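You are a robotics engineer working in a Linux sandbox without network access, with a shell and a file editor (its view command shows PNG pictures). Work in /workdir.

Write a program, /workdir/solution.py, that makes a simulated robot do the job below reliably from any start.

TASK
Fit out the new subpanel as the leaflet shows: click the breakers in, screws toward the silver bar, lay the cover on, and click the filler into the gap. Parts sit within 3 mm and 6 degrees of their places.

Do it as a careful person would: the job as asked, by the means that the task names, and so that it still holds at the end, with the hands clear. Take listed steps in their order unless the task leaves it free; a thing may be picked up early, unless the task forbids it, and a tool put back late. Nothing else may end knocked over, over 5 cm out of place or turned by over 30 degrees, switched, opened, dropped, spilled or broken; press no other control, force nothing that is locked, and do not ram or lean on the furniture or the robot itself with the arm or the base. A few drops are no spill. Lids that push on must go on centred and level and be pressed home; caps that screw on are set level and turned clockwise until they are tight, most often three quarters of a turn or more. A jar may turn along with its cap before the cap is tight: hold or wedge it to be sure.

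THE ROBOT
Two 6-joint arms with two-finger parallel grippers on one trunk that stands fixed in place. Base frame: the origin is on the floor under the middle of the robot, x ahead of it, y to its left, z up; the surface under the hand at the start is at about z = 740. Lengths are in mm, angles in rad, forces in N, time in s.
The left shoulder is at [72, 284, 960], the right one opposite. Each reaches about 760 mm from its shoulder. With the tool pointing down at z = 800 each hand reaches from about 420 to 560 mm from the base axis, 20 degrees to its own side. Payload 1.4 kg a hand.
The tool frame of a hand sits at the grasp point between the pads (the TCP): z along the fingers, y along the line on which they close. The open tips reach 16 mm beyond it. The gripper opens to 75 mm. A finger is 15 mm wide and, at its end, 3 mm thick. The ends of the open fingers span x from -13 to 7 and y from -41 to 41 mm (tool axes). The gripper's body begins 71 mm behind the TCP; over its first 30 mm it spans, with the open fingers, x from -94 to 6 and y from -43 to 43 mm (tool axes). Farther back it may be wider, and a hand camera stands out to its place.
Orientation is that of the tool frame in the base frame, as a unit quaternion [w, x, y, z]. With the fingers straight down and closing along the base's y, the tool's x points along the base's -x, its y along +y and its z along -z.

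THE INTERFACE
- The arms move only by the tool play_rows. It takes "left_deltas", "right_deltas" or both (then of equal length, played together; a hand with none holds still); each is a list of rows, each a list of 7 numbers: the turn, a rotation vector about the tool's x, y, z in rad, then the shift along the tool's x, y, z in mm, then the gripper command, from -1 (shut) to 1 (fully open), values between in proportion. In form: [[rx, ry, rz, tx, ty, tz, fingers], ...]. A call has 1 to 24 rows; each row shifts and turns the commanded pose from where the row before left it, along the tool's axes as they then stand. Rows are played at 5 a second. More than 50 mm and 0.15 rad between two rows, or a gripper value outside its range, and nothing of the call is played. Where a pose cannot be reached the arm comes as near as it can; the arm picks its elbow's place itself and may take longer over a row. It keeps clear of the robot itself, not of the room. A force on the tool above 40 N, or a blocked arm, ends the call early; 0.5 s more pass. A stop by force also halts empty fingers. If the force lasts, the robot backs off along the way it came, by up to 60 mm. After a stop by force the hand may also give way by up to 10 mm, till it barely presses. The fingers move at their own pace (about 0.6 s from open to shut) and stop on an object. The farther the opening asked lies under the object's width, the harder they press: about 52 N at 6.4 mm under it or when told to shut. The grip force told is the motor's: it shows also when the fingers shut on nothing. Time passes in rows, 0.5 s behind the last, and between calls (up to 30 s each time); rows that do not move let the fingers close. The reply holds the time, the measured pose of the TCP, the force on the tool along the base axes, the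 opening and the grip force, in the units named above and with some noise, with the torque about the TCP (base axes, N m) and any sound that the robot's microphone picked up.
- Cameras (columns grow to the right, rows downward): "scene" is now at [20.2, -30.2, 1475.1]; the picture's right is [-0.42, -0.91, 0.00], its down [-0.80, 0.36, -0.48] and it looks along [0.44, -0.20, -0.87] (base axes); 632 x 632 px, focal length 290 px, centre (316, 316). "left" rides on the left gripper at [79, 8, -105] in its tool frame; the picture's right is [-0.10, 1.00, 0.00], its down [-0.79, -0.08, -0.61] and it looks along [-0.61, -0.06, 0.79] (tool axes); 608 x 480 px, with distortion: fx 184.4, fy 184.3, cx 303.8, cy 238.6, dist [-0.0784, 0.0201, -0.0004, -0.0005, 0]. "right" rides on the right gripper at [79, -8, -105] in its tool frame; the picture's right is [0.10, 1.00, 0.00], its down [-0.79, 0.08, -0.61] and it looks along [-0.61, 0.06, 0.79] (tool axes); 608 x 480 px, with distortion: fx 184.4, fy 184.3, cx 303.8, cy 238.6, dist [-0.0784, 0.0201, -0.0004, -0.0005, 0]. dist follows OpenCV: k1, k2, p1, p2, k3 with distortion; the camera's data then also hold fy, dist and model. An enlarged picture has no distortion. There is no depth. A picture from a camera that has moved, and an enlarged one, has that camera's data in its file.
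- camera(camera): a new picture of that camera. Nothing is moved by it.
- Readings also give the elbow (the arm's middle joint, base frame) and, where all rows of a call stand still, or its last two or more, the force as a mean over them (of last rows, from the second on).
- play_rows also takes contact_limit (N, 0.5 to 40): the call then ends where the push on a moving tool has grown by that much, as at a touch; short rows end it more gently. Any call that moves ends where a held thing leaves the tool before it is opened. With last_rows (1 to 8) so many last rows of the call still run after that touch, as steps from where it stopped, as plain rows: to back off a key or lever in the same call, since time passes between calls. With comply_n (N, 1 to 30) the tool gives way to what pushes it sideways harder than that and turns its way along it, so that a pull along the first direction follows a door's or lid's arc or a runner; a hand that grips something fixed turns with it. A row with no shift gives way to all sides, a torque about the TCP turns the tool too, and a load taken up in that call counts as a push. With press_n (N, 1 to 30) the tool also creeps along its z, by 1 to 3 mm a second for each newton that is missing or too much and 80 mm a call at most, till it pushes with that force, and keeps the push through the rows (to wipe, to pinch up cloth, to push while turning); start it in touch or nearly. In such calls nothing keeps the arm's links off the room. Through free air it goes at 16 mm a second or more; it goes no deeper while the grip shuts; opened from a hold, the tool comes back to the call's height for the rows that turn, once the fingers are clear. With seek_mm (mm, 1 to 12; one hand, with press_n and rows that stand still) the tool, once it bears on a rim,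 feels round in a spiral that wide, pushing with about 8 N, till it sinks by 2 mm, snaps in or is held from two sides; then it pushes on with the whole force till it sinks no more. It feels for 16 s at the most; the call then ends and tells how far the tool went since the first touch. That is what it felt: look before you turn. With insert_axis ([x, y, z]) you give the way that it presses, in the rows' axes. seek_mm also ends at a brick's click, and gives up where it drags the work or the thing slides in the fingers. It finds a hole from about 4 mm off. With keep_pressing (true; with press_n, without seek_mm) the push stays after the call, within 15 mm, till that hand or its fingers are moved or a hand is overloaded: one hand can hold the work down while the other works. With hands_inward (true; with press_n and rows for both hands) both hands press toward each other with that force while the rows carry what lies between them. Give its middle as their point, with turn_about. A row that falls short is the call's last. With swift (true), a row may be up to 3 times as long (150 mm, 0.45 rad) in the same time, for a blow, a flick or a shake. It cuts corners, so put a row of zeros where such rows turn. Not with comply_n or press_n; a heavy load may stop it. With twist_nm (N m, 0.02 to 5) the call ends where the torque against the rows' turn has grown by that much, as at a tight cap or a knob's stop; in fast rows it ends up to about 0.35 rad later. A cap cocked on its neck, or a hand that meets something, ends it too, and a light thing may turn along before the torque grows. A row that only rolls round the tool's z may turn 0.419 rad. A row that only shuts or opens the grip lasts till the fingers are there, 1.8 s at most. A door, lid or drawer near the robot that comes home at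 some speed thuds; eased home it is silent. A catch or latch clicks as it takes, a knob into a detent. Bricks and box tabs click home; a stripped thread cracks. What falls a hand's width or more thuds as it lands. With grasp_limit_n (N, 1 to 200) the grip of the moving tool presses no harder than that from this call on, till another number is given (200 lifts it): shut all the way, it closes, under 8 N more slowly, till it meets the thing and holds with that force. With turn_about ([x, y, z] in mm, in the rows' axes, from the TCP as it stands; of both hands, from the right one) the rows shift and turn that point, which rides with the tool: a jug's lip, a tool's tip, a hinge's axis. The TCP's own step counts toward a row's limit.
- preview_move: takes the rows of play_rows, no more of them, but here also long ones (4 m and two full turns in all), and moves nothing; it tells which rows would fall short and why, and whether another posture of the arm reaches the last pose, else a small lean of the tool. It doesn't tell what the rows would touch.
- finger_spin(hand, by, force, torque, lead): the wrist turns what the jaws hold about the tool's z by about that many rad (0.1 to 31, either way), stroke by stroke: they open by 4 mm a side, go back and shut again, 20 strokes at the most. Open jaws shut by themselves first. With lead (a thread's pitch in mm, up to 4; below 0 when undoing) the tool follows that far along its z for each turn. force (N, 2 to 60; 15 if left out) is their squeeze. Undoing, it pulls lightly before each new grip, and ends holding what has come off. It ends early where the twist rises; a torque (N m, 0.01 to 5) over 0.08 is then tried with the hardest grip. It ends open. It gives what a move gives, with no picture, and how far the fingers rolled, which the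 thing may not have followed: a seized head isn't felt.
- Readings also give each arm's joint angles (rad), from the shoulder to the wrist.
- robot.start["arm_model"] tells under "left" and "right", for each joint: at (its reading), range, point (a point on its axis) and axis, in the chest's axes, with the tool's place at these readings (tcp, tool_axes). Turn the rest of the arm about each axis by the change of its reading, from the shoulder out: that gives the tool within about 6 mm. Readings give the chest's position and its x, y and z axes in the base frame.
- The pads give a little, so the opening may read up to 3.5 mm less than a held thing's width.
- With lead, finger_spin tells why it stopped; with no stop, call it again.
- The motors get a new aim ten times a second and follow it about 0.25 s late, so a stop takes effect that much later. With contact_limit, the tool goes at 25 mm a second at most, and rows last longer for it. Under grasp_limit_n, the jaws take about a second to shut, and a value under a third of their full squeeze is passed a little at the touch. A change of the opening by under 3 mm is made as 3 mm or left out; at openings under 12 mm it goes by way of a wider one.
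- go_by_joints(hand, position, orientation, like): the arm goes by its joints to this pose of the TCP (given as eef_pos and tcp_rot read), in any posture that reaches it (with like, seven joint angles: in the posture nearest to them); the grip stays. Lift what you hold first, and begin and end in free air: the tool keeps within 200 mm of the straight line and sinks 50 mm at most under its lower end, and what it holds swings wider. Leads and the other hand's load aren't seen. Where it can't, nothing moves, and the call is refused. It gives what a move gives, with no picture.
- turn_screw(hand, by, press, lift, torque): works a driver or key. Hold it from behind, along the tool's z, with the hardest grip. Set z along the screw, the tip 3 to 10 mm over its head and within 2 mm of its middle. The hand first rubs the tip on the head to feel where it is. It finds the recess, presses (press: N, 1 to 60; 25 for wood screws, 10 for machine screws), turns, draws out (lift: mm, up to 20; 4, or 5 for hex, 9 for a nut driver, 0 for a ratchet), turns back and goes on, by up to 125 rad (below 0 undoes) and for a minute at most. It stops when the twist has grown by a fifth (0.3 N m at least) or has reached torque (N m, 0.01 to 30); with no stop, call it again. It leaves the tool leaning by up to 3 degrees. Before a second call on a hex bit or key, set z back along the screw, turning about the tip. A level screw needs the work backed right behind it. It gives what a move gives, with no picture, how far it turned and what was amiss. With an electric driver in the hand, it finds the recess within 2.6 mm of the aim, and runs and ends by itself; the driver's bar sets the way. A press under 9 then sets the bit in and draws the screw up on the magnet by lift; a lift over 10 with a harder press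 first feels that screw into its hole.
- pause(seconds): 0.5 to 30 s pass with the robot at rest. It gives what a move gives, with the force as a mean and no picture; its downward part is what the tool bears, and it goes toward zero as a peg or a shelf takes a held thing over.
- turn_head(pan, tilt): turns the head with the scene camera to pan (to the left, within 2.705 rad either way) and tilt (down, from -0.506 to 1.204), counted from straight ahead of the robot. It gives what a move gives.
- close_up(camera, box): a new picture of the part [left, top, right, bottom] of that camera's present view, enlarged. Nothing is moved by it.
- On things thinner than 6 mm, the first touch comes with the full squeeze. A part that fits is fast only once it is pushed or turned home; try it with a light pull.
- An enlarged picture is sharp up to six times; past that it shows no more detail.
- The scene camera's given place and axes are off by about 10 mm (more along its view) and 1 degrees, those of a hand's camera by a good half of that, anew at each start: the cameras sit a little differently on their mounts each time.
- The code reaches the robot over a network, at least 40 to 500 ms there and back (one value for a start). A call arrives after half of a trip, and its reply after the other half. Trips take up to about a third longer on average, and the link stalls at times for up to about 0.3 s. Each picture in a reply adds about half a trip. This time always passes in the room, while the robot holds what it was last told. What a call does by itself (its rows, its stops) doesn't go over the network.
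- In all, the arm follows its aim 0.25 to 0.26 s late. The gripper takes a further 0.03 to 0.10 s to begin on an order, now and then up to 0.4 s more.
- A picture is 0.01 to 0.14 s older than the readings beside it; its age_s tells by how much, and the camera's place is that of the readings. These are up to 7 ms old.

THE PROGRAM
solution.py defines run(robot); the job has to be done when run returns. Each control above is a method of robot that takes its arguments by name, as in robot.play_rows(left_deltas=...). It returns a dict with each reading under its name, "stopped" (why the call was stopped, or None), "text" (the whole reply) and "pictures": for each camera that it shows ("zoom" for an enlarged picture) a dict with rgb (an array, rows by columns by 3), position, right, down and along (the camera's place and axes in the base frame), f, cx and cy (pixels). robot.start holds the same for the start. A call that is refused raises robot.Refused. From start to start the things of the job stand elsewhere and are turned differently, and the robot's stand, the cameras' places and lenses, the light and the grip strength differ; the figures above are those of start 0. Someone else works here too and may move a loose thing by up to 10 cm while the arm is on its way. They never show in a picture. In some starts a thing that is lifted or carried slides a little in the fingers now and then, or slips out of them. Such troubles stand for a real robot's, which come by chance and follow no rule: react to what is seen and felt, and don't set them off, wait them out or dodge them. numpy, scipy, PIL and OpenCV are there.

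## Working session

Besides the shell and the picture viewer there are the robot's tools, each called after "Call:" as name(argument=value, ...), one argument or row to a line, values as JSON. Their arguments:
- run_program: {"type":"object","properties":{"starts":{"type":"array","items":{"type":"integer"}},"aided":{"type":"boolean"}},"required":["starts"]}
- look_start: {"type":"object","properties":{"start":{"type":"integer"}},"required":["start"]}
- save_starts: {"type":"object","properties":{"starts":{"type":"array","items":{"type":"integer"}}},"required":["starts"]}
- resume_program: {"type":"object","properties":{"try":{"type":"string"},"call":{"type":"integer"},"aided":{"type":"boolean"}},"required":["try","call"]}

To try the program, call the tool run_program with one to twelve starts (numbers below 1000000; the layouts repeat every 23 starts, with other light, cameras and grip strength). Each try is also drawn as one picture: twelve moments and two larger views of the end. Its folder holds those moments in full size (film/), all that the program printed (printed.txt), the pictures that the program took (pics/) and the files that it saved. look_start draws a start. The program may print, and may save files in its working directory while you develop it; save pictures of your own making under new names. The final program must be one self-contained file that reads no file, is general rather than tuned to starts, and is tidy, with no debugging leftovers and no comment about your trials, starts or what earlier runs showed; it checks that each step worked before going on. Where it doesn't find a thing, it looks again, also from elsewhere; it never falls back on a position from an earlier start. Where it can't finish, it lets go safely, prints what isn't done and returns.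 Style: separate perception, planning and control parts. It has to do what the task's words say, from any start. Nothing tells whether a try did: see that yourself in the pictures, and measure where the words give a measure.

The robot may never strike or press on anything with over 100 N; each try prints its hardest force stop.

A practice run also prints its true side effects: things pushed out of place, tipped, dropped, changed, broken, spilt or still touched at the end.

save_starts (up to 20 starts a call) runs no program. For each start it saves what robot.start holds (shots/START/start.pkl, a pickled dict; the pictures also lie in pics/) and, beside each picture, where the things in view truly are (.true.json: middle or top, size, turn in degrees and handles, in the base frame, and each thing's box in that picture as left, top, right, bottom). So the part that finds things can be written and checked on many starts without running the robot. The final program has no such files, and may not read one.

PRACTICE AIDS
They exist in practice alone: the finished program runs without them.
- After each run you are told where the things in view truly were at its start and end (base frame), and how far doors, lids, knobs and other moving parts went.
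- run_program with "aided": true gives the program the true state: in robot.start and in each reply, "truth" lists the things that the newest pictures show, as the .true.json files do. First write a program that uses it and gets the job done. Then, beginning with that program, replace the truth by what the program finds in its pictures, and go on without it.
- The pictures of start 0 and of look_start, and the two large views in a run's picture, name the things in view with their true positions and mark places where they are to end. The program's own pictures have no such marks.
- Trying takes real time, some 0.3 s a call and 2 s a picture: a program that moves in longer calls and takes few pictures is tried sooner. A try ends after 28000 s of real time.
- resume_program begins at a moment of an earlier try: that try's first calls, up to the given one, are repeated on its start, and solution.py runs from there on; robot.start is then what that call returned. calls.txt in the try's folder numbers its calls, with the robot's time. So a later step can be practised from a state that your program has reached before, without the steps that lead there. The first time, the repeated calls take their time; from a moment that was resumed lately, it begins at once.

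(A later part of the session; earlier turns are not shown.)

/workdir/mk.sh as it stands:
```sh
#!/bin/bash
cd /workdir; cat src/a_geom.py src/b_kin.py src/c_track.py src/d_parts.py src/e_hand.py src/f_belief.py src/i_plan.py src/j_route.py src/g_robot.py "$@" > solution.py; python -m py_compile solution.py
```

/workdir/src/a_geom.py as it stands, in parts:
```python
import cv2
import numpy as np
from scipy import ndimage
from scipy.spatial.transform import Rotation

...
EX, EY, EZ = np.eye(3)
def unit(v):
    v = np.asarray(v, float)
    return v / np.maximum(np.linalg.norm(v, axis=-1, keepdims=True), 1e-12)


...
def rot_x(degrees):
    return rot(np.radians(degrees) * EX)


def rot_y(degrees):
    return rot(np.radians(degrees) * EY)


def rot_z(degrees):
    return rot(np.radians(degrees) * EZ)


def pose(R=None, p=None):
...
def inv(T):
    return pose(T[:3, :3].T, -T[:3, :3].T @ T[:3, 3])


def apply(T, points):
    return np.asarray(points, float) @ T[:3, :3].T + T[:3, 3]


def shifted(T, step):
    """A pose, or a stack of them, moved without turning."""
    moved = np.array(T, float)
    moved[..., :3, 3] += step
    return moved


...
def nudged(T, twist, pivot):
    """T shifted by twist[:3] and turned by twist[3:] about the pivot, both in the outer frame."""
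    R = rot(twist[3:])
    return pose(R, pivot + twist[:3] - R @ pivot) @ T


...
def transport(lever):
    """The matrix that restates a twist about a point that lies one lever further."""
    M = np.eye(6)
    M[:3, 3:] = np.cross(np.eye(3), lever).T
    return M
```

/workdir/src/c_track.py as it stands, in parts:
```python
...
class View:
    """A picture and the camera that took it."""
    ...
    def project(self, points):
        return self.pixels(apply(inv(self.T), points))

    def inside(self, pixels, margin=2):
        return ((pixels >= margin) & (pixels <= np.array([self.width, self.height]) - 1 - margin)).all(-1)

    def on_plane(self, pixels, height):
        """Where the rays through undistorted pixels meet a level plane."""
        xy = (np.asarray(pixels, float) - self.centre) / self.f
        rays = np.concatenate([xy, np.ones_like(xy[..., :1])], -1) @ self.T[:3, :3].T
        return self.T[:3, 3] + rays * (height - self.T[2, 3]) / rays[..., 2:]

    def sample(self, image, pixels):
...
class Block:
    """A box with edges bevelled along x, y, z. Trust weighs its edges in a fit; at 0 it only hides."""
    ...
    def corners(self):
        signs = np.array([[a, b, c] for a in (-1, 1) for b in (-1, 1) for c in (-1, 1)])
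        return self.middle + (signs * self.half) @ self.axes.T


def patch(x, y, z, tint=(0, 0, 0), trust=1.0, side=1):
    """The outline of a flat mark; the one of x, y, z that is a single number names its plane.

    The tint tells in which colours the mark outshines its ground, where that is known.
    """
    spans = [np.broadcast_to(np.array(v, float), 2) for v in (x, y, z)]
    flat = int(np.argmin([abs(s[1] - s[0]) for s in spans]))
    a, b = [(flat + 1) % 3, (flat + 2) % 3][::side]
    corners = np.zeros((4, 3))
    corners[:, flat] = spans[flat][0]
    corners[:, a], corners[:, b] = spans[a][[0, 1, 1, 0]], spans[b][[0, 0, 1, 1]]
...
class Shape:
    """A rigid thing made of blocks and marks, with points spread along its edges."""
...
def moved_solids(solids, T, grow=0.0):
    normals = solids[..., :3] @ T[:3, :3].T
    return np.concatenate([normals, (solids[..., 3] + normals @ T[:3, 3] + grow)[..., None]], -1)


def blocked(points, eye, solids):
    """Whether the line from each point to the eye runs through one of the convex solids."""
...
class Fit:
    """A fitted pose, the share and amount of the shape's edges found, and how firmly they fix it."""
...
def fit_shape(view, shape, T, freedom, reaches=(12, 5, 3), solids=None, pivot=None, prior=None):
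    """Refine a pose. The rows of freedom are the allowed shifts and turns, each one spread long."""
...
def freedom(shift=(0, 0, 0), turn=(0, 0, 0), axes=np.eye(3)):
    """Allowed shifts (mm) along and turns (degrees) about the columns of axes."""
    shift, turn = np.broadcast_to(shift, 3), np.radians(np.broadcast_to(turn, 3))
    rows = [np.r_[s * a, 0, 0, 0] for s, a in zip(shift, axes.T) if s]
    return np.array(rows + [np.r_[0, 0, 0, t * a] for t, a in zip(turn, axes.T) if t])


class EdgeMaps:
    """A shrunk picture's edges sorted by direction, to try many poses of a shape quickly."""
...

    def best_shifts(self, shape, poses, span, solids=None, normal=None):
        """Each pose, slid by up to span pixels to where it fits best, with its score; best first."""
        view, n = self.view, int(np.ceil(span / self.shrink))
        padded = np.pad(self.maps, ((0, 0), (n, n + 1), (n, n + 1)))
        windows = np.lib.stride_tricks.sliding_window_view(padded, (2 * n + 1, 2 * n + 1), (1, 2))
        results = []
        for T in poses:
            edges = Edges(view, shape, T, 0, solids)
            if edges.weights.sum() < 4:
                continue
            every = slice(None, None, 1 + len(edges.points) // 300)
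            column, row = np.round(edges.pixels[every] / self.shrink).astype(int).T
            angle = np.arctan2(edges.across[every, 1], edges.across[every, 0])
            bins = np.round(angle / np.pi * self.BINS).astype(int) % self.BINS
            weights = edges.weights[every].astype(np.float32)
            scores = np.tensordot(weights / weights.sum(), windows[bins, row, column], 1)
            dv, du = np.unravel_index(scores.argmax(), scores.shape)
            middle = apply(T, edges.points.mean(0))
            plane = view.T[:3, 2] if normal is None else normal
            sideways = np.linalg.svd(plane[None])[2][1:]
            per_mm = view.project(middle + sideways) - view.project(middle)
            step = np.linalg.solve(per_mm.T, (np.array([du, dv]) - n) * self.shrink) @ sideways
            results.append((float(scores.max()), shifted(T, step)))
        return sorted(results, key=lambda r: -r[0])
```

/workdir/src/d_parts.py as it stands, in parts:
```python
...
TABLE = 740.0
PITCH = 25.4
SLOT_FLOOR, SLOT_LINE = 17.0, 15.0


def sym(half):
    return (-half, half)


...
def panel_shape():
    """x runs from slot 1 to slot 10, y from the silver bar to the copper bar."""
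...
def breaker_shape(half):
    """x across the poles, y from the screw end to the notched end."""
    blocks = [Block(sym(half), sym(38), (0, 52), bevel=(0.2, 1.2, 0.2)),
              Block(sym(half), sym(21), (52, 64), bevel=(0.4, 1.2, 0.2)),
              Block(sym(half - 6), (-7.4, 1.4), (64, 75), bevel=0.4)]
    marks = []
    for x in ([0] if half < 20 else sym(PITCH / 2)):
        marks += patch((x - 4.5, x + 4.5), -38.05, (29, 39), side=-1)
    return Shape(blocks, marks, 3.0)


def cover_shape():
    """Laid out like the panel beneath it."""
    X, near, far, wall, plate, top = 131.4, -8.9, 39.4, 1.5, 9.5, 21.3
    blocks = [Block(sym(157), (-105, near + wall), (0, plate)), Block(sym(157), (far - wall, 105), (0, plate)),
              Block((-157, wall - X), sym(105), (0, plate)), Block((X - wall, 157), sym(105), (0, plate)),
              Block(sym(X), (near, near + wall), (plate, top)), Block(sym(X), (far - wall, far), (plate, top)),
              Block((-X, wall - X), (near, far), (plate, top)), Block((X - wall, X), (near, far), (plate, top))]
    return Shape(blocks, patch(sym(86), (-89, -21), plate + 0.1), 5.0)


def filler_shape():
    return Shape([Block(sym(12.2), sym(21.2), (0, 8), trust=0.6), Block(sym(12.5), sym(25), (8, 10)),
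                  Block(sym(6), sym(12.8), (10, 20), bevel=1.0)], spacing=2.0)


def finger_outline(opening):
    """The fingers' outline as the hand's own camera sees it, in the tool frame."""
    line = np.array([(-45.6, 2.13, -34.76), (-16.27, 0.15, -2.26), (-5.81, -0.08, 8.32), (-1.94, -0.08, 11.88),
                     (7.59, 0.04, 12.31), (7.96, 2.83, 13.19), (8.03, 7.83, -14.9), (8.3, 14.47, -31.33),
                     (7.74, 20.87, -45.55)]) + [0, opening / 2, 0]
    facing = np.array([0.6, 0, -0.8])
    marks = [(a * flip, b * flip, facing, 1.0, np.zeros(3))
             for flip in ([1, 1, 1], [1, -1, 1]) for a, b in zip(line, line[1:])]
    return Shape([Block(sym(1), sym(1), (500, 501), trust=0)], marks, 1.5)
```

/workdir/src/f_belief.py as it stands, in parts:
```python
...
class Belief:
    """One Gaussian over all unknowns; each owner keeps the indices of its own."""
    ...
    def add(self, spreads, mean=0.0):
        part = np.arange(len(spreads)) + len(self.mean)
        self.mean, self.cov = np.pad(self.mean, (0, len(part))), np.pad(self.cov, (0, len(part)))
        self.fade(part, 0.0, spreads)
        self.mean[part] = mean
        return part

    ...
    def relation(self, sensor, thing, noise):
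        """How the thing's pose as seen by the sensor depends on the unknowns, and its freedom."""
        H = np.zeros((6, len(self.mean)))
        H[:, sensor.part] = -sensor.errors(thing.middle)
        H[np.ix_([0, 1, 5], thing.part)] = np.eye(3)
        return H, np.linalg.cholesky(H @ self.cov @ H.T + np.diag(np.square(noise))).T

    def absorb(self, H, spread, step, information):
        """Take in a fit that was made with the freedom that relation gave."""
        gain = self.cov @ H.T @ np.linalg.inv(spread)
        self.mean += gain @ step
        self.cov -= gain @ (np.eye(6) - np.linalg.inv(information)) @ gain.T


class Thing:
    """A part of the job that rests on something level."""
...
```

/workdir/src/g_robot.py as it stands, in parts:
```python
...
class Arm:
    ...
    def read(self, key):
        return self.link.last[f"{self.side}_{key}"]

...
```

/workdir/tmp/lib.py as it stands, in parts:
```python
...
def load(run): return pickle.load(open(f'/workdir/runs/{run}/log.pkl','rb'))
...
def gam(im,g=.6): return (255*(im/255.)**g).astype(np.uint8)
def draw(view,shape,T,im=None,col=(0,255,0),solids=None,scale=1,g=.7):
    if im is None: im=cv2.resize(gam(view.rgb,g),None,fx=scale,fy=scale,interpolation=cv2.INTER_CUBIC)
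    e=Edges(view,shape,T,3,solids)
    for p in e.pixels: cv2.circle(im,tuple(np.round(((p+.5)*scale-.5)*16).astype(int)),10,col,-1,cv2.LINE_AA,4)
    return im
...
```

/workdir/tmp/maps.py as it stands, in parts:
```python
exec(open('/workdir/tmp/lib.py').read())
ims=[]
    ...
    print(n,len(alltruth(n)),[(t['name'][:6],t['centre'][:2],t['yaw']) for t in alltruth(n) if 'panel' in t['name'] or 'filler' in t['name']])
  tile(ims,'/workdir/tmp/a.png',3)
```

```bash
cd /workdir; cat > src/k_survey.py <<'E'
# ======================================================================================
# Perception: the survey of the table with the head's camera
# ======================================================================================

def plan_view(tiles):
    """Enlarged pictures joined into one that looks straight down, a pixel to a millimetre of table."""
    eye, width, height = tiles[0].told[:3, 3], 1700, 950
    picture = {"f": eye[2] - TABLE, "cx": 700 - eye[1], "cy": 1100 - eye[0], "position": eye,
               "right": -EY, "down": -EX, "along": -EZ, "rgb": np.zeros((height, width, 3), np.uint8)}
    plan = View(picture)
    corners = np.array([[400, 300], [1200, 300], [1200, 800], [400, 800]], np.float32)
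    total, weight = np.zeros((height, width, 3), np.float32), np.full((height, width), 1e-6, np.float32)
    for tile in tiles:
        warp = cv2.getPerspectiveTransform(tile.project(plan.on_plane(corners, TABLE)).astype(np.float32), corners)
        ramp = lambda n: np.minimum(np.arange(n), np.arange(n)[::-1]).astype(np.float32) ** 2
        feather = cv2.warpPerspective(np.minimum.outer(ramp(tile.height), ramp(tile.width)), warp, (width, height))
        total += feather[..., None] * cv2.warpPerspective(tile.rgb, warp, (width, height), flags=cv2.INTER_CUBIC)
        weight += feather
    return View({**picture, "rgb": (total / weight[..., None]).astype(np.uint8)})
E
cat > tmp/s1.py <<'E'
exec(open('/workdir/tmp/lib.py').read()); exec(open('/workdir/src/k_survey.py').read())
ims=[]
for n in (5,4,0,8):
    pics,tr=pickle.load(open(f'runs/017_start{n}/tiles.pkl','rb'))
    v=plan_view([View(p) for p in pics[1:]])
    t=cv2.GaussianBlur(v.tone,(0,0),2); c=t[...,0]-t[...,2]
    if n==5: print({k:x for k,x in pics[1].items() if k!='rgb'},[t for t in tr if 'leaf' in t['name']])
    ims+=[v.rgb,np.repeat(np.clip(128+200*(c-np.median(c[300:800,400:1300])),0,255).astype(np.uint8)[...,None],3,2)]
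tile(ims,'tmp/a.png',2,.5)
E
python tmp/s1.py
```

```text
{'position': array([  34.5,  -12.1, 1484. ]), 'right': array([-0.15, -0.99,  0.  ]), 'down': array([-0.8 ,  0.12, -0.58]), 'along': array([ 0.57, -0.09, -0.81]), 'f': 1085.2, 'cx': 1174.8, 'cy': 513.0, 'age_s': 0.088} []
```

View /workdir/tmp/a.png

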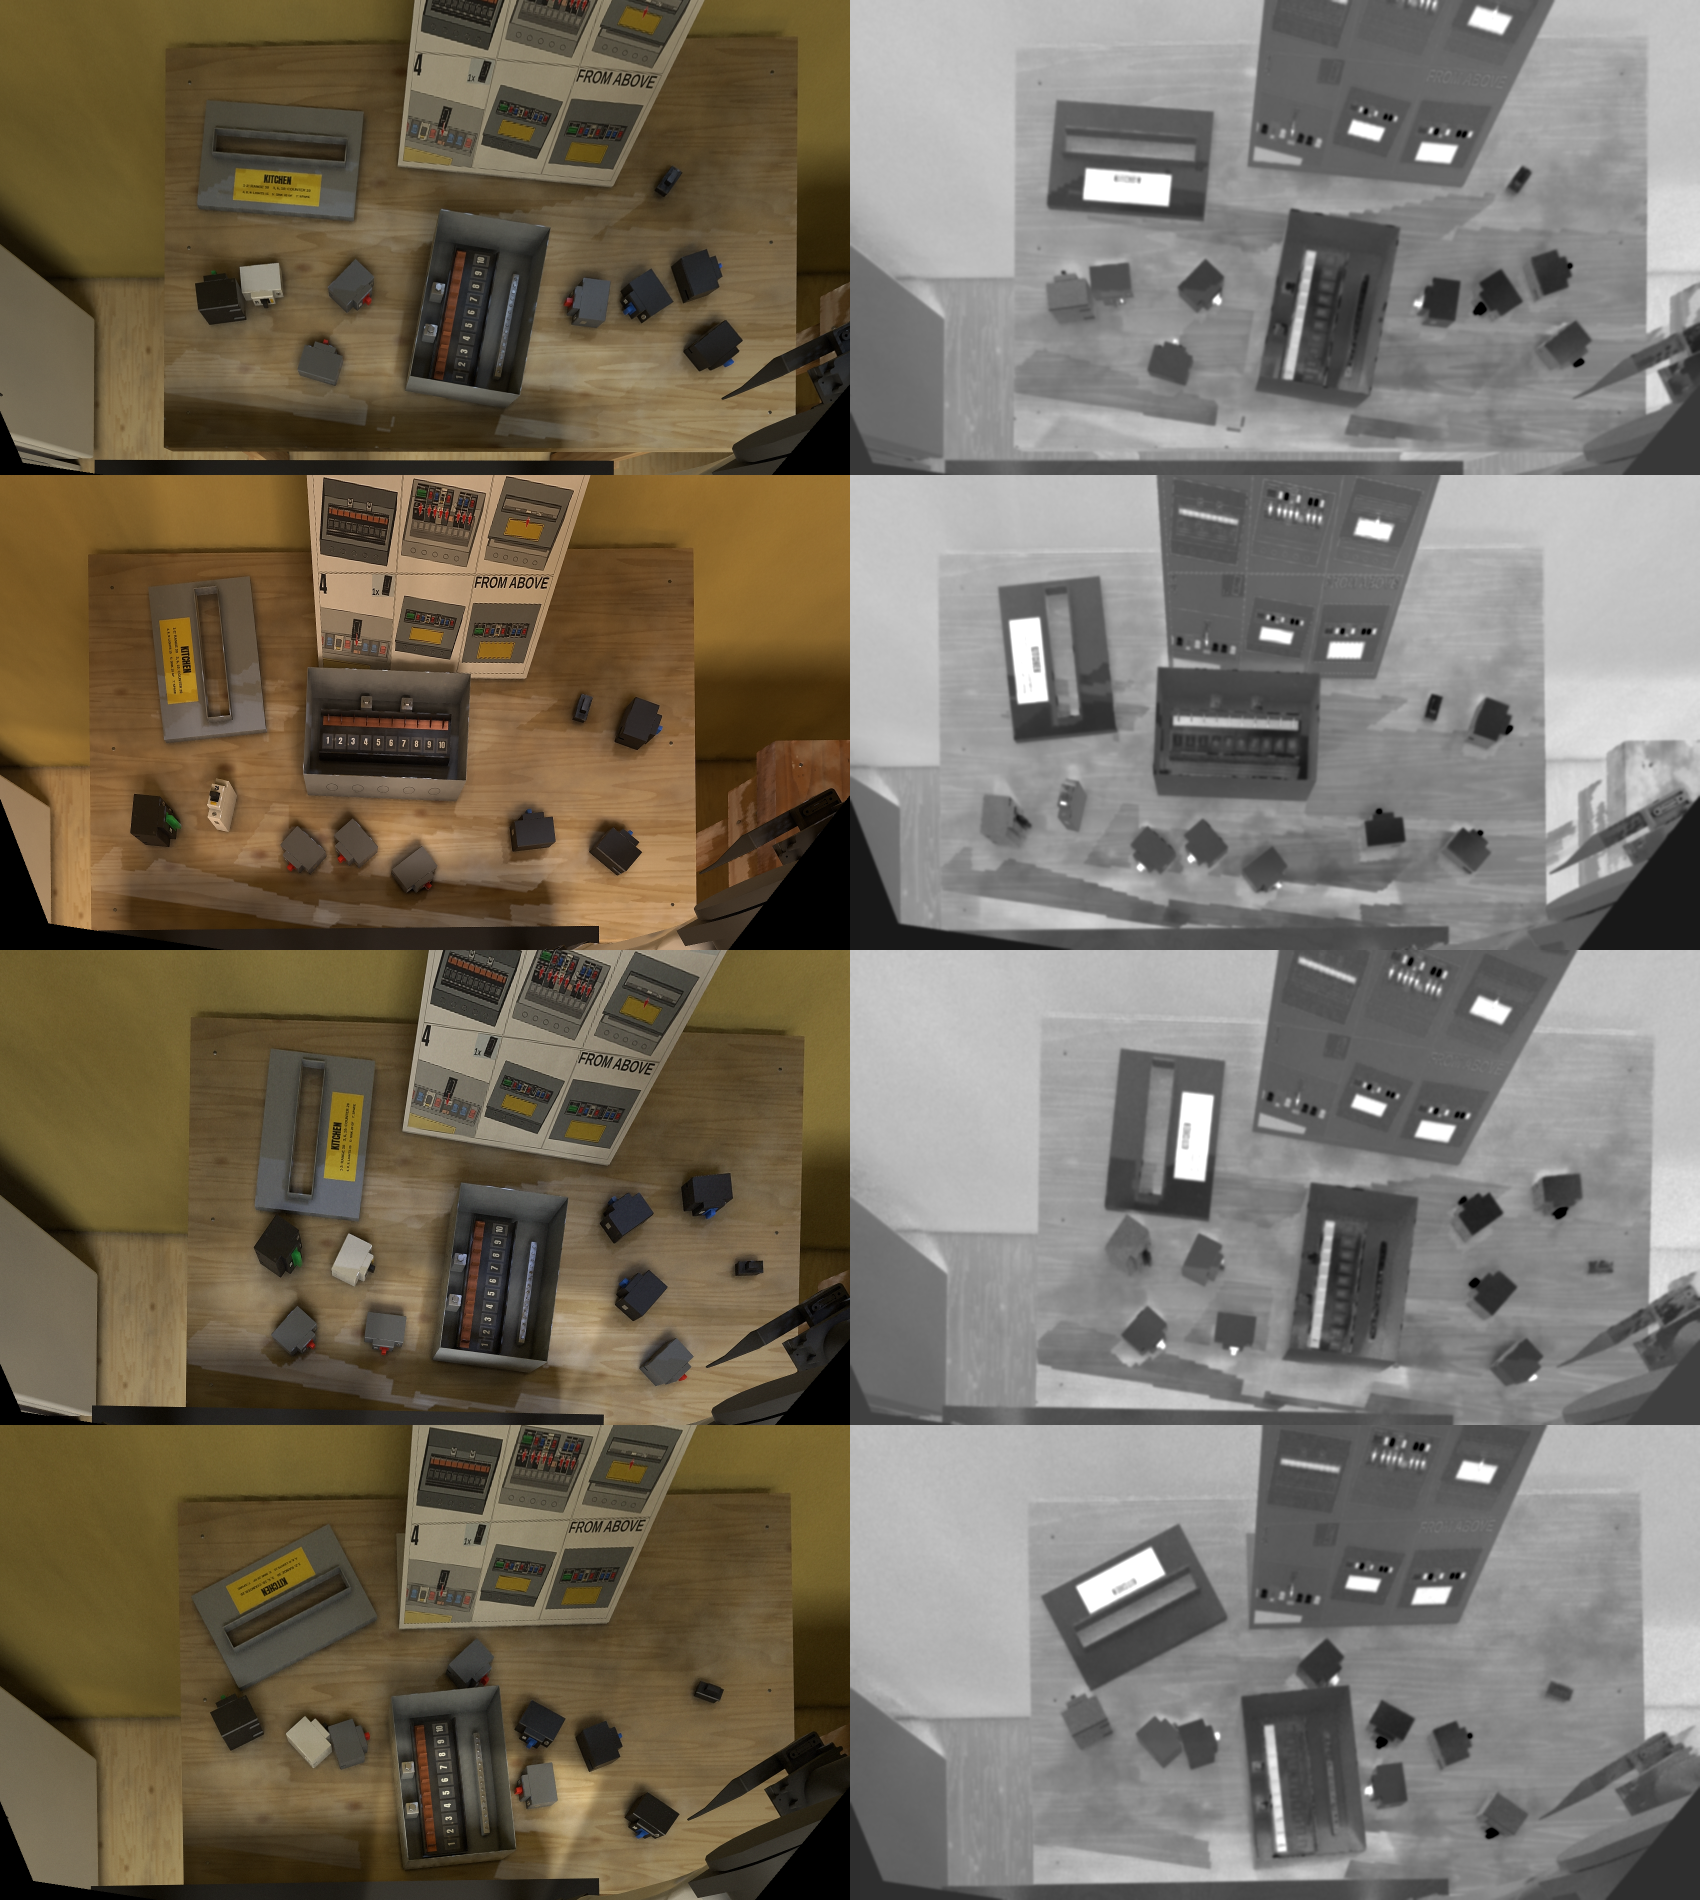

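```bash
cd /workdir; python - <<'E'
import re
s=open('src/c_track.py').read()
s=s.replace('''        return self.middle + (signs * self.half) @ self.axes.T

''','''        return self.middle + (signs * self.half) @ self.axes.T

    def skin(self, step, inset):
        """Points spread over the faces, and the normal at each."""
        points, normals = [], []
        for k, sign in itertools.product(range(3), (1, -1)):
            lines = [np.linspace(inset - h, h - inset, 2 + int(2 * h / step)) for h in self.half]
            lines[k] = [sign * self.half[k]]
            points.append(np.stack(np.meshgrid(*lines), -1).reshape(-1, 3) @ self.axes.T + self.middle)
            normals.append(np.tile(sign * self.axes[:, k], (len(points[-1]), 1)))
        return np.concatenate(points), np.concatenate(normals)

''')
s=s.replace('''    def best_shifts(self''','''    def erase(self, shape, T):
        """Leave out the edges that a thing already found accounts for."""
        mask = np.zeros(self.maps.shape[1:], np.uint8)
        outline = cv2.convexHull(np.round(self.view.project(apply(T, shape.corners)) / self.shrink).astype(np.int32))
        self.maps[:, cv2.fillConvexPoly(mask, outline, 1) > 0] = 0

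    def best_shifts(self''')
open('src/c_track.py','w').write(s)
s=open('src/a_geom.py').read()
s=s.replace("import cv2\nimport numpy as np\nfrom scipy import ndimage\n","import itertools\n\nimport cv2\nimport numpy as np\nfrom scipy.optimize import linear_sum_assignment\n")
open('src/a_geom.py','w').write(s)
s=open('src/d_parts.py').read()
s=s.replace("marks = []\n    for x in","marks = []\n    for x in")
s=s.replace("patch(sym(86), (-89, -21), plate + 0.1), 5.0)","patch(sym(86), (-89, -21), plate + 0.1, tint=(1, 0.6, -1.5), trust=1.5), 5.0)")
s=s.replace('''def finger_outline''','''def leaflet_shape():
    """The sheet lies in the plane z = 0, with its stand behind it."""
    return Shape([Block(sym(212), (0, 300), (-100, 0), trust=0)], patch(sym(212), (0, 300), 0.1, tint=(1, 1, 1)), 6.0)


def finger_outline''')
s=s.replace('''SLOT_FLOOR, SLOT_LINE = 17.0, 15.0
''','''SLOT_FLOOR, SLOT_LINE = 17.0, 15.0
LEAFLET = {1.5: "double", 3: "twenty", 4: "fifteen", 5: "ground fault", 6: "twenty",
           8: "fifteen", 9: "fifteen", 10: "twenty"}
GAP_SLOT = 7
''')
s=s.replace('''def sym(half):
    return (-half, half)
''','''def sym(half):
    return (-half, half)
''')
open('src/d_parts.py','w').write(s)
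E
cat >> src/k_survey.py <<'E'


def resting(shape, R, spot=(0, 0)):
    """The pose in which a shape, turned by R, rests on the table with its middle over a spot."""
    middle, lowest = R @ shape.middle, (shape.corners @ R.T)[:, 2].min()
    return pose(R, [spot[0] - middle[0], spot[1] - middle[1], TABLE - lowest])


def spun(T, shape, degrees):
    return nudged(T, np.r_[0, 0, 0, 0, 0, np.radians(degrees)], apply(T, shape.middle))


def sweep(maps, shape, rest, headings, pitch, solids, depth=(330, 750)):
    """Likely poses of a shape all over the table, best first."""
    found = []
    for x in np.linspace(*depth, 1 + round((depth[1] - depth[0]) / pitch)):
        for y in np.arange(-800, 600, pitch):
            poses = [shifted(spun(rest, shape, h), [x, y, 0]) for h in headings]
            found += maps.best_shifts(shape, poses, 0.6 * pitch, solids, EZ)[:4]
    return sorted(found, key=lambda f: -f[0])


def polish(maps, shape, T, headings, solids, span=25):
    """The best fit near a pose, among some turns of it."""
    starts = maps.best_shifts(shape, [spun(T, shape, h) for h in headings], span, solids, EZ)[:2]
    fits = [fit_shape(maps.view, shape, start, freedom((8, 8, 1), (0.5, 0.5, 5)), (7, 4, 3), solids) for _, start in starts]
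    return max(fits, key=lambda fit: fit.score, default=Fit(T, 0.0, 0.0, None, None))


def distinct(found, shape, distance):
    kept = []
    for _, T in found:
        if all(np.linalg.norm((apply(T, shape.middle) - apply(K, shape.middle))[:2]) > distance for K in kept):
            kept.append(T)
            yield T
E
cat > tmp/s1.py <<'E'
exec(open('/workdir/tmp/lib.py').read()); exec(open('/workdir/src/k_survey.py').read())
ims=[]
for n in map(int,sys.argv[1:]):
    pics,tr=pickle.load(open(f'runs/017_start{n}/tiles.pkl','rb'))
    t0=time.time(); v=plan_view([View(p) for p in pics[1:]]); big=EdgeMaps(v,5); small=EdgeMaps(v,3); im=gam(v.rgb,.7); solids=None
    for name,sh,rest,hs,depth in (('leaf',leaflet_shape(),pose(rot_z(-90)@rot_x(64),[0,0,740]),range(-15,16,3),(750,750)),('panel',panel_shape(),pose(None,[0,0,740]),range(0,360,6),(380,640)),('cover',cover_shape(),pose(None,[0,0,740]),range(0,360,6),(420,720))):
        c=sweep(big,sh,rest,hs,300,solids,depth)
        fits=[polish(small,sh,T,[a+b for a in (-4,-2,0,2,4) for b in ((0,) if name=='leaf' else (0,180))],solids) for T in itertools.islice(distinct(c,sh,40),3)]
        f=max(fits,key=lambda f:f.score); draw(v,sh,f.T,im)
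        print(n,name,np.round([g.score for g in fits],2),round(c[0][0],2),f.T[:3,3].round(),round(np.degrees(np.arctan2(f.T[1,0],f.T[0,0]))),'%.1fs'%(time.time()-t0),end=' | ')
        big.erase(sh,f.T); small.erase(sh,f.T)
    print([(t['centre'][:2],t['yaw']) for t in tr if 'panel' in t['name']])
    ims.append(im)
tile(ims,'tmp/a.png',2,.5)
E
python tmp/s1.py 0 1 2 3 4 5 6 7 8 9 10 11
```

```text
0 leaf [0.68 0.36 0.33] 0.56 [ 702. -305.  741.] -100 0.8s | 0 panel [0.73 0.45 0.27] 0.42 [ 419. -282.  736.] -7 5.0s | 0 cover [0.66 0.34 0.25] 0.5 [728.  70. 736.] -6 7.2s | [([429.0, -278.0], -6.0), ([726.0, 78.0], -5.0)]
1 leaf [0.56 0.27 0.13] 0.53 [760. -95. 739.] -84 0.7s | 1 panel [0.75 0.32 0.24] 0.37 [594. -13. 738.] 82 4.6s | 1 cover [0.59 0.2  0.2 ] 0.47 [754. 373. 736.] -62 6.8s | [([586.0, -29.0], 82.0), ([743.0, 353.0], -62.0)]
2 leaf [0.37 0.7  0.38] 0.58 [ 662. -279.  740.] -85 1.1s | 2 panel [0.46 0.26 0.21] 0.4 [ 384. -184.  738.] -173 5.8s | 2 cover [0.51 0.37 0.19] 0.51 [666. 157. 738.] 111 8.0s | [([395.0, -198.0], -173.0), ([684.0, 155.0], 110.0)]
3 leaf [0.6  0.29 0.36] 0.64 [ 746. -140.  741.] -91 0.7s | 3 panel [0.67 0.23 0.21] 0.38 [580. -53. 735.] -94 4.9s | 3 cover [0.52 0.2  0.21] 0.46 [775. 340. 737.] 135 6.8s | [([591.0, -60.0], -94.0), ([789.0, 340.0], 135.0)]
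4 leaf [0.62 0.28 0.29] 0.67 [ 727. -150.  740.] -90 0.6s | 4 panel [0.6  0.2  0.17] 0.41 [553. -69. 735.] -91 4.4s | 4 cover [0.51 0.21 0.16] 0.49 [728. 282. 738.] -174 6.0s | [([553.0, -74.0], -93.0), ([735.0, 283.0], -174.0)]
5 leaf [0.76 0.22 0.18] 0.61 [ 746. -306.  741.] -96 0.7s | 5 panel [0.72 0.23 0.23] 0.48 [ 450. -236.  745.] -10 4.4s | 5 cover [0.64 0.24 0.18] 0.54 [776. 139. 737.] -95 6.3s | [([455.0, -227.0], -10.0), ([776.0, 146.0], -95.0)]
6 leaf [0.71 0.3  0.38] 0.68 [ 753. -178.  740.] -98 0.7s | 6 panel [0.72 0.31 0.18] 0.43 [566. -42. 747.] -88 4.9s | 6 cover [0.65 0.39 0.25] 0.53 [775. 342. 741.] 75 6.9s | [([578.0, -34.0], -88.0), ([782.0, 345.0], 74.0)]
7 leaf [0.72 0.36 0.37] 0.67 [ 751. -151.  742.] -88 0.8s | 7 panel [0.7  0.25 0.48] 0.44 [ 564. -118.  747.] 86 4.8s | 7 cover [0.68 0.36 0.23] 0.56 [708. 340. 741.] 84 7.0s | [([543.0, -116.0], 86.0), ([681.0, 338.0], 84.0)]
8 leaf [0.69 0.42 0.35] 0.58 [ 698. -309.  740.] -89 0.8s | 8 panel [0.7  0.25 0.41] 0.43 [ 372. -191.  735.] 6 4.9s | 8 cover [0.56 0.21 0.21] 0.49 [733. 128. 737.] 118 6.8s | [([370.0, -201.0], 5.0), ([737.0, 116.0], 117.0)]
9 leaf [0.43 0.21 0.05] 0.59 [796. -67. 740.] -89 0.7s | 9 panel [0.72 0.26 0.24] 0.43 [612. -47. 746.] -83 4.7s | 9 cover [0.62 0.29 0.17] 0.54 [803. 376. 744.] -7 6.8s | [([595.0, -61.0], -84.0), ([778.0, 352.0], -7.0)]
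10 leaf [0.75 0.24 0.1 ] 0.62 [ 718. -298.  740.] -88 0.8s | 10 panel [0.76 0.24 0.56] 0.44 [ 415. -258.  740.] -7 4.7s | 10 cover [0.6  0.34 0.18] 0.57 [715. 186. 737.] 83 6.8s | [([422.0, -249.0], -7.0), ([725.0, 192.0], 83.0)]
11 leaf [0.84 0.5  0.47] 0.7 [ 735. -230.  741.] -85 0.6s | 11 panel [0.68 0.26 0.26] 0.42 [ 494. -243.  747.] 171 4.7s | 11 cover [0.6  0.28 0.18] 0.48 [746. 177. 742.] 24 6.8s | [([492.0, -245.0], 170.0), ([743.0, 167.0], 23.0)]
```

```bash
cd /workdir; cat > tmp/s2.py <<'E'
exec(open('/workdir/tmp/lib.py').read()); exec(open('/workdir/src/k_survey.py').read())
RESTING = np.r_[0.3, 0.3, 0.4, np.radians([0.3, 0.3, 0.3])]
class Head:
    def __init__(s,B): s.belief=B; s.part=B.add(np.r_[10,10,14,np.radians([1,1,1])])
    def errors(s,p): return transport(p-s.told[:3,3])
    def aim(s,v): s.told=v.told; v.T=nudged(v.told,s.belief.mean[s.part],v.told[:3,3])
def seen_skin(view,shape,T,block,solids,step=1.5,inset=0.8):
    p,n=block.skin(step,inset); eye=apply(inv(T),view.T[:3,3])
    ok=np.sum(n*unit(eye-p),1)>0.15
    ok&=~blocked(p+0.2*n,eye,shape.solids)
    if solids is not None: ok&=~blocked(apply(T,p),view.T[:3,3],solids)
    px=view.project(apply(T,p[ok])); ins=view.inside(px)
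    return px[ins],n[ok][ins]
def toggle(view,shape,T,solids):
    poses=[T,T@pose(rot_z(180))]; b=shape.blocks[2]
    px=[seen_skin(view,shape,P,b,solids)[0] for P in poses]
    hulls=[cv2.convexHull(view.project(apply(P,b.corners())).astype(np.float32)) for P in poses]
    ins=[np.array([cv2.pointPolygonTest(hulls[1-k],tuple(map(float,p)),False)>0 for p in px[k]],bool) for k in (0,1)]
    t=[view.sample(view.tone,p) if len(p) else np.zeros((0,3)) for p in px]
    common=np.concatenate([t[0][ins[0]],t[1][ins[1]]]); own=[t[k][~ins[k]] for k in (0,1)]
    if min(len(common),len(own[0]),len(own[1]))<3: return np.full(3,np.nan),0
    c=np.median(common,0); W=np.eye(3)-0.25
    d=[np.linalg.norm((o-c)@W,axis=1).mean() for o in own]
    return c,(d[1]-d[0])/(d[0]+d[1]+.03)
ims=[]; S1,S2,SF=breaker_shape(12.6),breaker_shape(25.2),filler_shape()
for n in map(int,sys.argv[1:]):
    pics,tr=pickle.load(open(f'runs/017_start{n}/tiles.pkl','rb'))
    t0=time.time(); v=plan_view([View(p) for p in pics[1:]]); big=EdgeMaps(v,5); small=EdgeMaps(v,3); im=gam(v.rgb,.7); solids=None
    B=Belief(); H=Head(B); H.aim(v); sol=[]; dd=[]
    for name,sh,rest,hs,depth in (('leaf',leaflet_shape(),pose(rot_z(-90)@rot_x(64),[0,0,740]),range(-15,16,3),(750,750)),('panel',panel_shape(),pose(None,[0,0,740]),range(0,360,6),(380,640)),('cover',cover_shape(),pose(None,[0,0,740]),range(0,360,6),(420,720))):
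        c=sweep(big,sh,rest,hs,300,solids,depth)
        f=max([polish(small,sh,T,[a+b for a in (-4,-2,0,2,4) for b in ((0,) if name=='leaf' else (0,180))],solids) for T in itertools.islice(distinct(c,sh,40),3)],key=lambda f:f.score); T=f.T
        if name!='leaf':
            th=Thing(B,name,sh,pose(rot_z(np.degrees(np.arctan2(T[1,0],T[0,0]))),[*T[:2,3],740])); Hm,sp=B.relation(H,th,RESTING)
            f=fit_shape(v,sh,T,sp,(6,4,3),None,th.middle,th.T); B.absorb(Hm,sp,f.step,f.information); H.aim(v); T=th.T; sol.append(moved_solids(sh.solids,T))
            dd.append(f.score)
        big.erase(sh,T); small.erase(sh,T)
    solids=np.concatenate(sol)[:4]; print('START',n,np.round(dd,2),'%.1f'%(time.time()-t0))
    forms=[('lie1',S1,rot_y(90)),('lie2',S2,rot_y(90)),('up1',S1,np.eye(3)),('up2',S2,np.eye(3)),('fill',SF,np.eye(3))]
    c=[]
    for k in (0,2,4):
        nm,sh,R=forms[k]; c+=[(s,apply(T,sh.middle)) for s,T in sweep(small,sh,resting(sh,R),range(0,180 if k else 360,15),200,None,(280,700))]
    print('sweep %.1f'%(time.time()-t0))
    c.sort(key=lambda r:-r[0]*1); spots=[]
    for s,p in c:
        if all(np.linalg.norm(p[:2]-q[:2])>30 for q in spots): spots.append(p)
    res=[]
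    for p in spots[:45]:
        for nm,sh,R in forms:
            b=small.best_shifts(sh,[spun(resting(sh,R,p),sh,h) for h in range(0,360 if 'lie' in nm else 180,12)],36,None,EZ)
            if b: res.append((b[0][0],nm,sh,b[0][1]))
    print('%.1f'%(time.time()-t0))
    for t in tr[2:]:
        near=[r for r in res if np.linalg.norm(apply(r[3],r[2].middle)[:2]-t['centre'][:2])<45]; out={}
        for nm,sh,R in forms:
            r=max([r for r in near if r[1]==nm],key=lambda r:r[0],default=None)
            if r: out[nm]=(r[0],polish(small,sh,r[3],(-4,0,4),solids,9),sh)
        want='fill' if 'fill' in t['name'] else ('lie' if t['tilt']>45 else 'up')+('2' if 'double' in t['name'] else '1')
        if want not in out: print('MISSING',t); continue
        _,f,sh=out[want]; draw(v,sh,f.T,im); txt=''
        if want!='fill':
            body=np.median(v.sample(v.tone,seen_skin(v,sh,f.T,sh.blocks[0],solids,5,3)[0]),0)
            ring=apply(f.T,sh.middle)*[1,1,0]+[0,0,740]+70*np.array([[np.cos(a),np.sin(a),0] for a in np.arange(0,6.28,.2)]); g=np.median(v.sample(v.tone,v.project(ring)),0)
            c0,side=toggle(v,sh,f.T,solids); txt=f'body {body.mean():.2f} rel {(body-g).mean():.2f} tog {c0-body} side {side:.2f}'
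        print(' ',t['name'][:6],' '.join(f'{k}:{r[0]:.2f}/{r[1].score:.2f}' for k,r in out.items()),txt)
    print('  false',[(nm,round(s,2)) for s,nm,sh,T in sorted(res,key=lambda r:-r[0]) if min(np.linalg.norm(apply(T,sh.middle)[:2]-t['centre'][:2]) for t in tr[2:])>70][:5])
    ims.append(im)
tile(ims,'tmp/a.png',2,.5)
E
python tmp/s2.py 4 5 8
```

```text
START 4 [0.76 0.65] 7.1
sweep 9.1
12.5
  double lie1:0.34/0.51 lie2:0.45/0.67 up1:0.23/0.35 up2:0.29/0.45 fill:0.37/0.48 body 3.88 rel -0.73 tog [-0.07  0.69  0.3 ] side -0.28
  twenty lie1:0.29/0.66 lie2:0.27/0.34 up1:0.18/0.20 up2:0.22/0.25 fill:0.25/0.30 body 4.57 rel 0.04 tog [ 0.31 -0.66 -0.86] side -0.44
  fiftee lie1:0.45/0.75 lie2:0.32/0.45 up1:0.27/0.32 up2:0.23/0.32 fill:0.36/0.42 body 4.05 rel -0.92 tog [0.14 0.55 1.03] side -0.48
  ground lie1:0.22/0.36 lie2:0.22/0.40 up1:0.37/0.77 up2:0.23/0.41 fill:0.34/0.53 body 5.00 rel 0.17 tog [-0.99 -0.99 -0.94] side -0.42
  twenty lie1:0.32/0.64 lie2:0.31/0.44 up1:0.21/0.26 up2:0.28/0.34 body 4.57 rel -0.02 tog [ 0.3  -0.59 -0.78] side -0.47
  fiftee lie1:0.51/0.69 lie2:0.37/0.38 up1:0.24/0.26 up2:0.28/0.26 body 4.09 rel -0.61 tog [0.13 0.36 0.71] side -0.44
  fiftee lie1:0.45/0.81 lie2:0.35/0.38 up1:0.22/0.32 up2:0.28/0.26 fill:0.39/0.49 body 4.22 rel -0.69 tog [-0.06  0.22  0.53] side -0.22
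  twenty lie1:0.39/0.59 lie2:0.33/0.41 up1:0.22/0.30 up2:0.26/0.26 fill:0.33/0.49 body 4.47 rel -0.18 tog [-0.29 -0.72 -0.81] side -0.04
  filler lie1:0.28/0.27 lie2:0.22/0.22 up1:0.24/0.24 up2:0.20/0.21 fill:0.53/0.69 
  false [('fill', 0.49), ('fill', 0.49), ('fill', 0.49), ('fill', 0.46), ('up2', 0.43)]
START 5 [0.75 0.65] 6.7
sweep 8.5
12.1
  double lie1:0.37/0.56 lie2:0.44/0.75 up1:0.28/0.34 up2:0.29/0.49 fill:0.41/0.52 body 3.91 rel -0.76 tog [-0.    0.32 -0.09] side -0.13
  twenty lie1:0.35/0.60 lie2:0.27/0.37 up1:0.19/0.25 up2:0.25/0.26 fill:0.27/0.30 body 4.47 rel -0.22 tog [ 0.28 -0.55 -0.68] side -0.49
  fiftee lie1:0.57/0.73 lie2:0.37/0.40 up1:0.27/0.25 up2:0.21/0.31 body 4.11 rel -0.60 tog [0.28 0.5  0.93] side -0.49
  ground lie1:0.49/0.63 lie2:0.39/0.47 up1:0.33/0.36 up2:0.29/0.24 fill:0.40/0.48 body 5.12 rel 0.49 tog [-0.44 -0.56 -0.8 ] side -0.01
  twenty lie1:0.32/0.60 lie2:0.26/0.28 up1:0.16/0.23 up2:0.18/0.30 fill:0.23/0.38 body 4.51 rel -0.26 tog [-0.11 -0.54 -0.67] side -0.03
  fiftee lie1:0.46/0.74 lie2:0.35/0.36 up1:0.29/0.34 up2:0.25/0.24 fill:0.35/0.49 body 4.19 rel -0.45 tog [-0.26 -0.03  0.32] side -0.41
  fiftee lie1:0.40/0.68 lie2:0.30/0.33 up1:0.32/0.28 up2:0.27/0.35 fill:0.35/0.41 body 4.00 rel -0.88 tog [0.02 0.39 0.78] side -0.48
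  twenty lie1:0.40/0.68 lie2:0.27/0.40 up1:0.19/0.23 up2:0.21/0.24 fill:0.31/0.32 body 4.61 rel -0.14 tog [ 0.25 -0.44 -0.54] side -0.18
  filler lie1:0.16/0.19 lie2:0.15/0.17 up1:0.19/0.23 up2:0.14/0.15 fill:0.48/0.72 
  false [('fill', 0.56), ('fill', 0.55), ('fill', 0.52), ('fill', 0.52), ('fill', 0.52)]
START 8 [0.76 0.65] 6.7
sweep 8.2
11.8
  double lie1:0.40/0.53 lie2:0.53/0.85 up1:0.34/0.39 up2:0.33/0.53 fill:0.42/0.45 body 3.90 rel -0.72 tog [0.03 0.46 0.01] side -0.52
  twenty lie1:0.35/0.60 lie2:0.25/0.41 up1:0.19/0.27 up2:0.25/0.34 fill:0.25/0.34 body 4.52 rel -0.17 tog [ 0.26 -0.55 -0.7 ] side -0.51
  fiftee lie1:0.41/0.78 lie2:0.33/0.38 up1:0.32/0.40 up2:0.27/0.30 body 4.03 rel -0.59 tog [-0.12  0.11  0.43] side -0.29
  ground lie1:0.51/0.73 lie2:0.34/0.44 up1:0.24/0.29 up2:0.32/0.40 fill:0.39/0.46 body 5.09 rel 0.45 tog [-1.49 -1.53 -1.53] side -0.28
  twenty lie1:0.29/0.60 lie2:0.23/0.37 up1:0.17/0.30 up2:0.20/0.27 fill:0.35/0.44 body 4.45 rel -0.05 tog [-0.09 -0.85 -1.  ] side -0.31
  fiftee lie1:0.51/0.73 lie2:0.31/0.38 up1:0.26/0.33 up2:0.21/0.31 fill:0.40/0.48 body 3.96 rel -0.80 tog [0.42 0.56 0.82] side -0.36
  fiftee lie1:0.45/0.71 lie2:0.33/0.37 up1:0.25/0.36 up2:0.25/0.32 body 3.86 rel -1.01 tog [-0.09  0.21  0.51] side 0.01
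  twenty lie1:0.38/0.69 lie2:0.27/0.44 up2:0.18/0.21 body 4.77 rel -0.06 tog [ 0.1  -0.73 -0.93] side -0.44
  filler lie1:0.16/0.20 up1:0.11/0.13 up2:0.09/0.15 fill:0.46/0.67 
  false [('fill', 0.48), ('fill', 0.46), ('fill', 0.46), ('up1', 0.45), ('up1', 0.45)]
```

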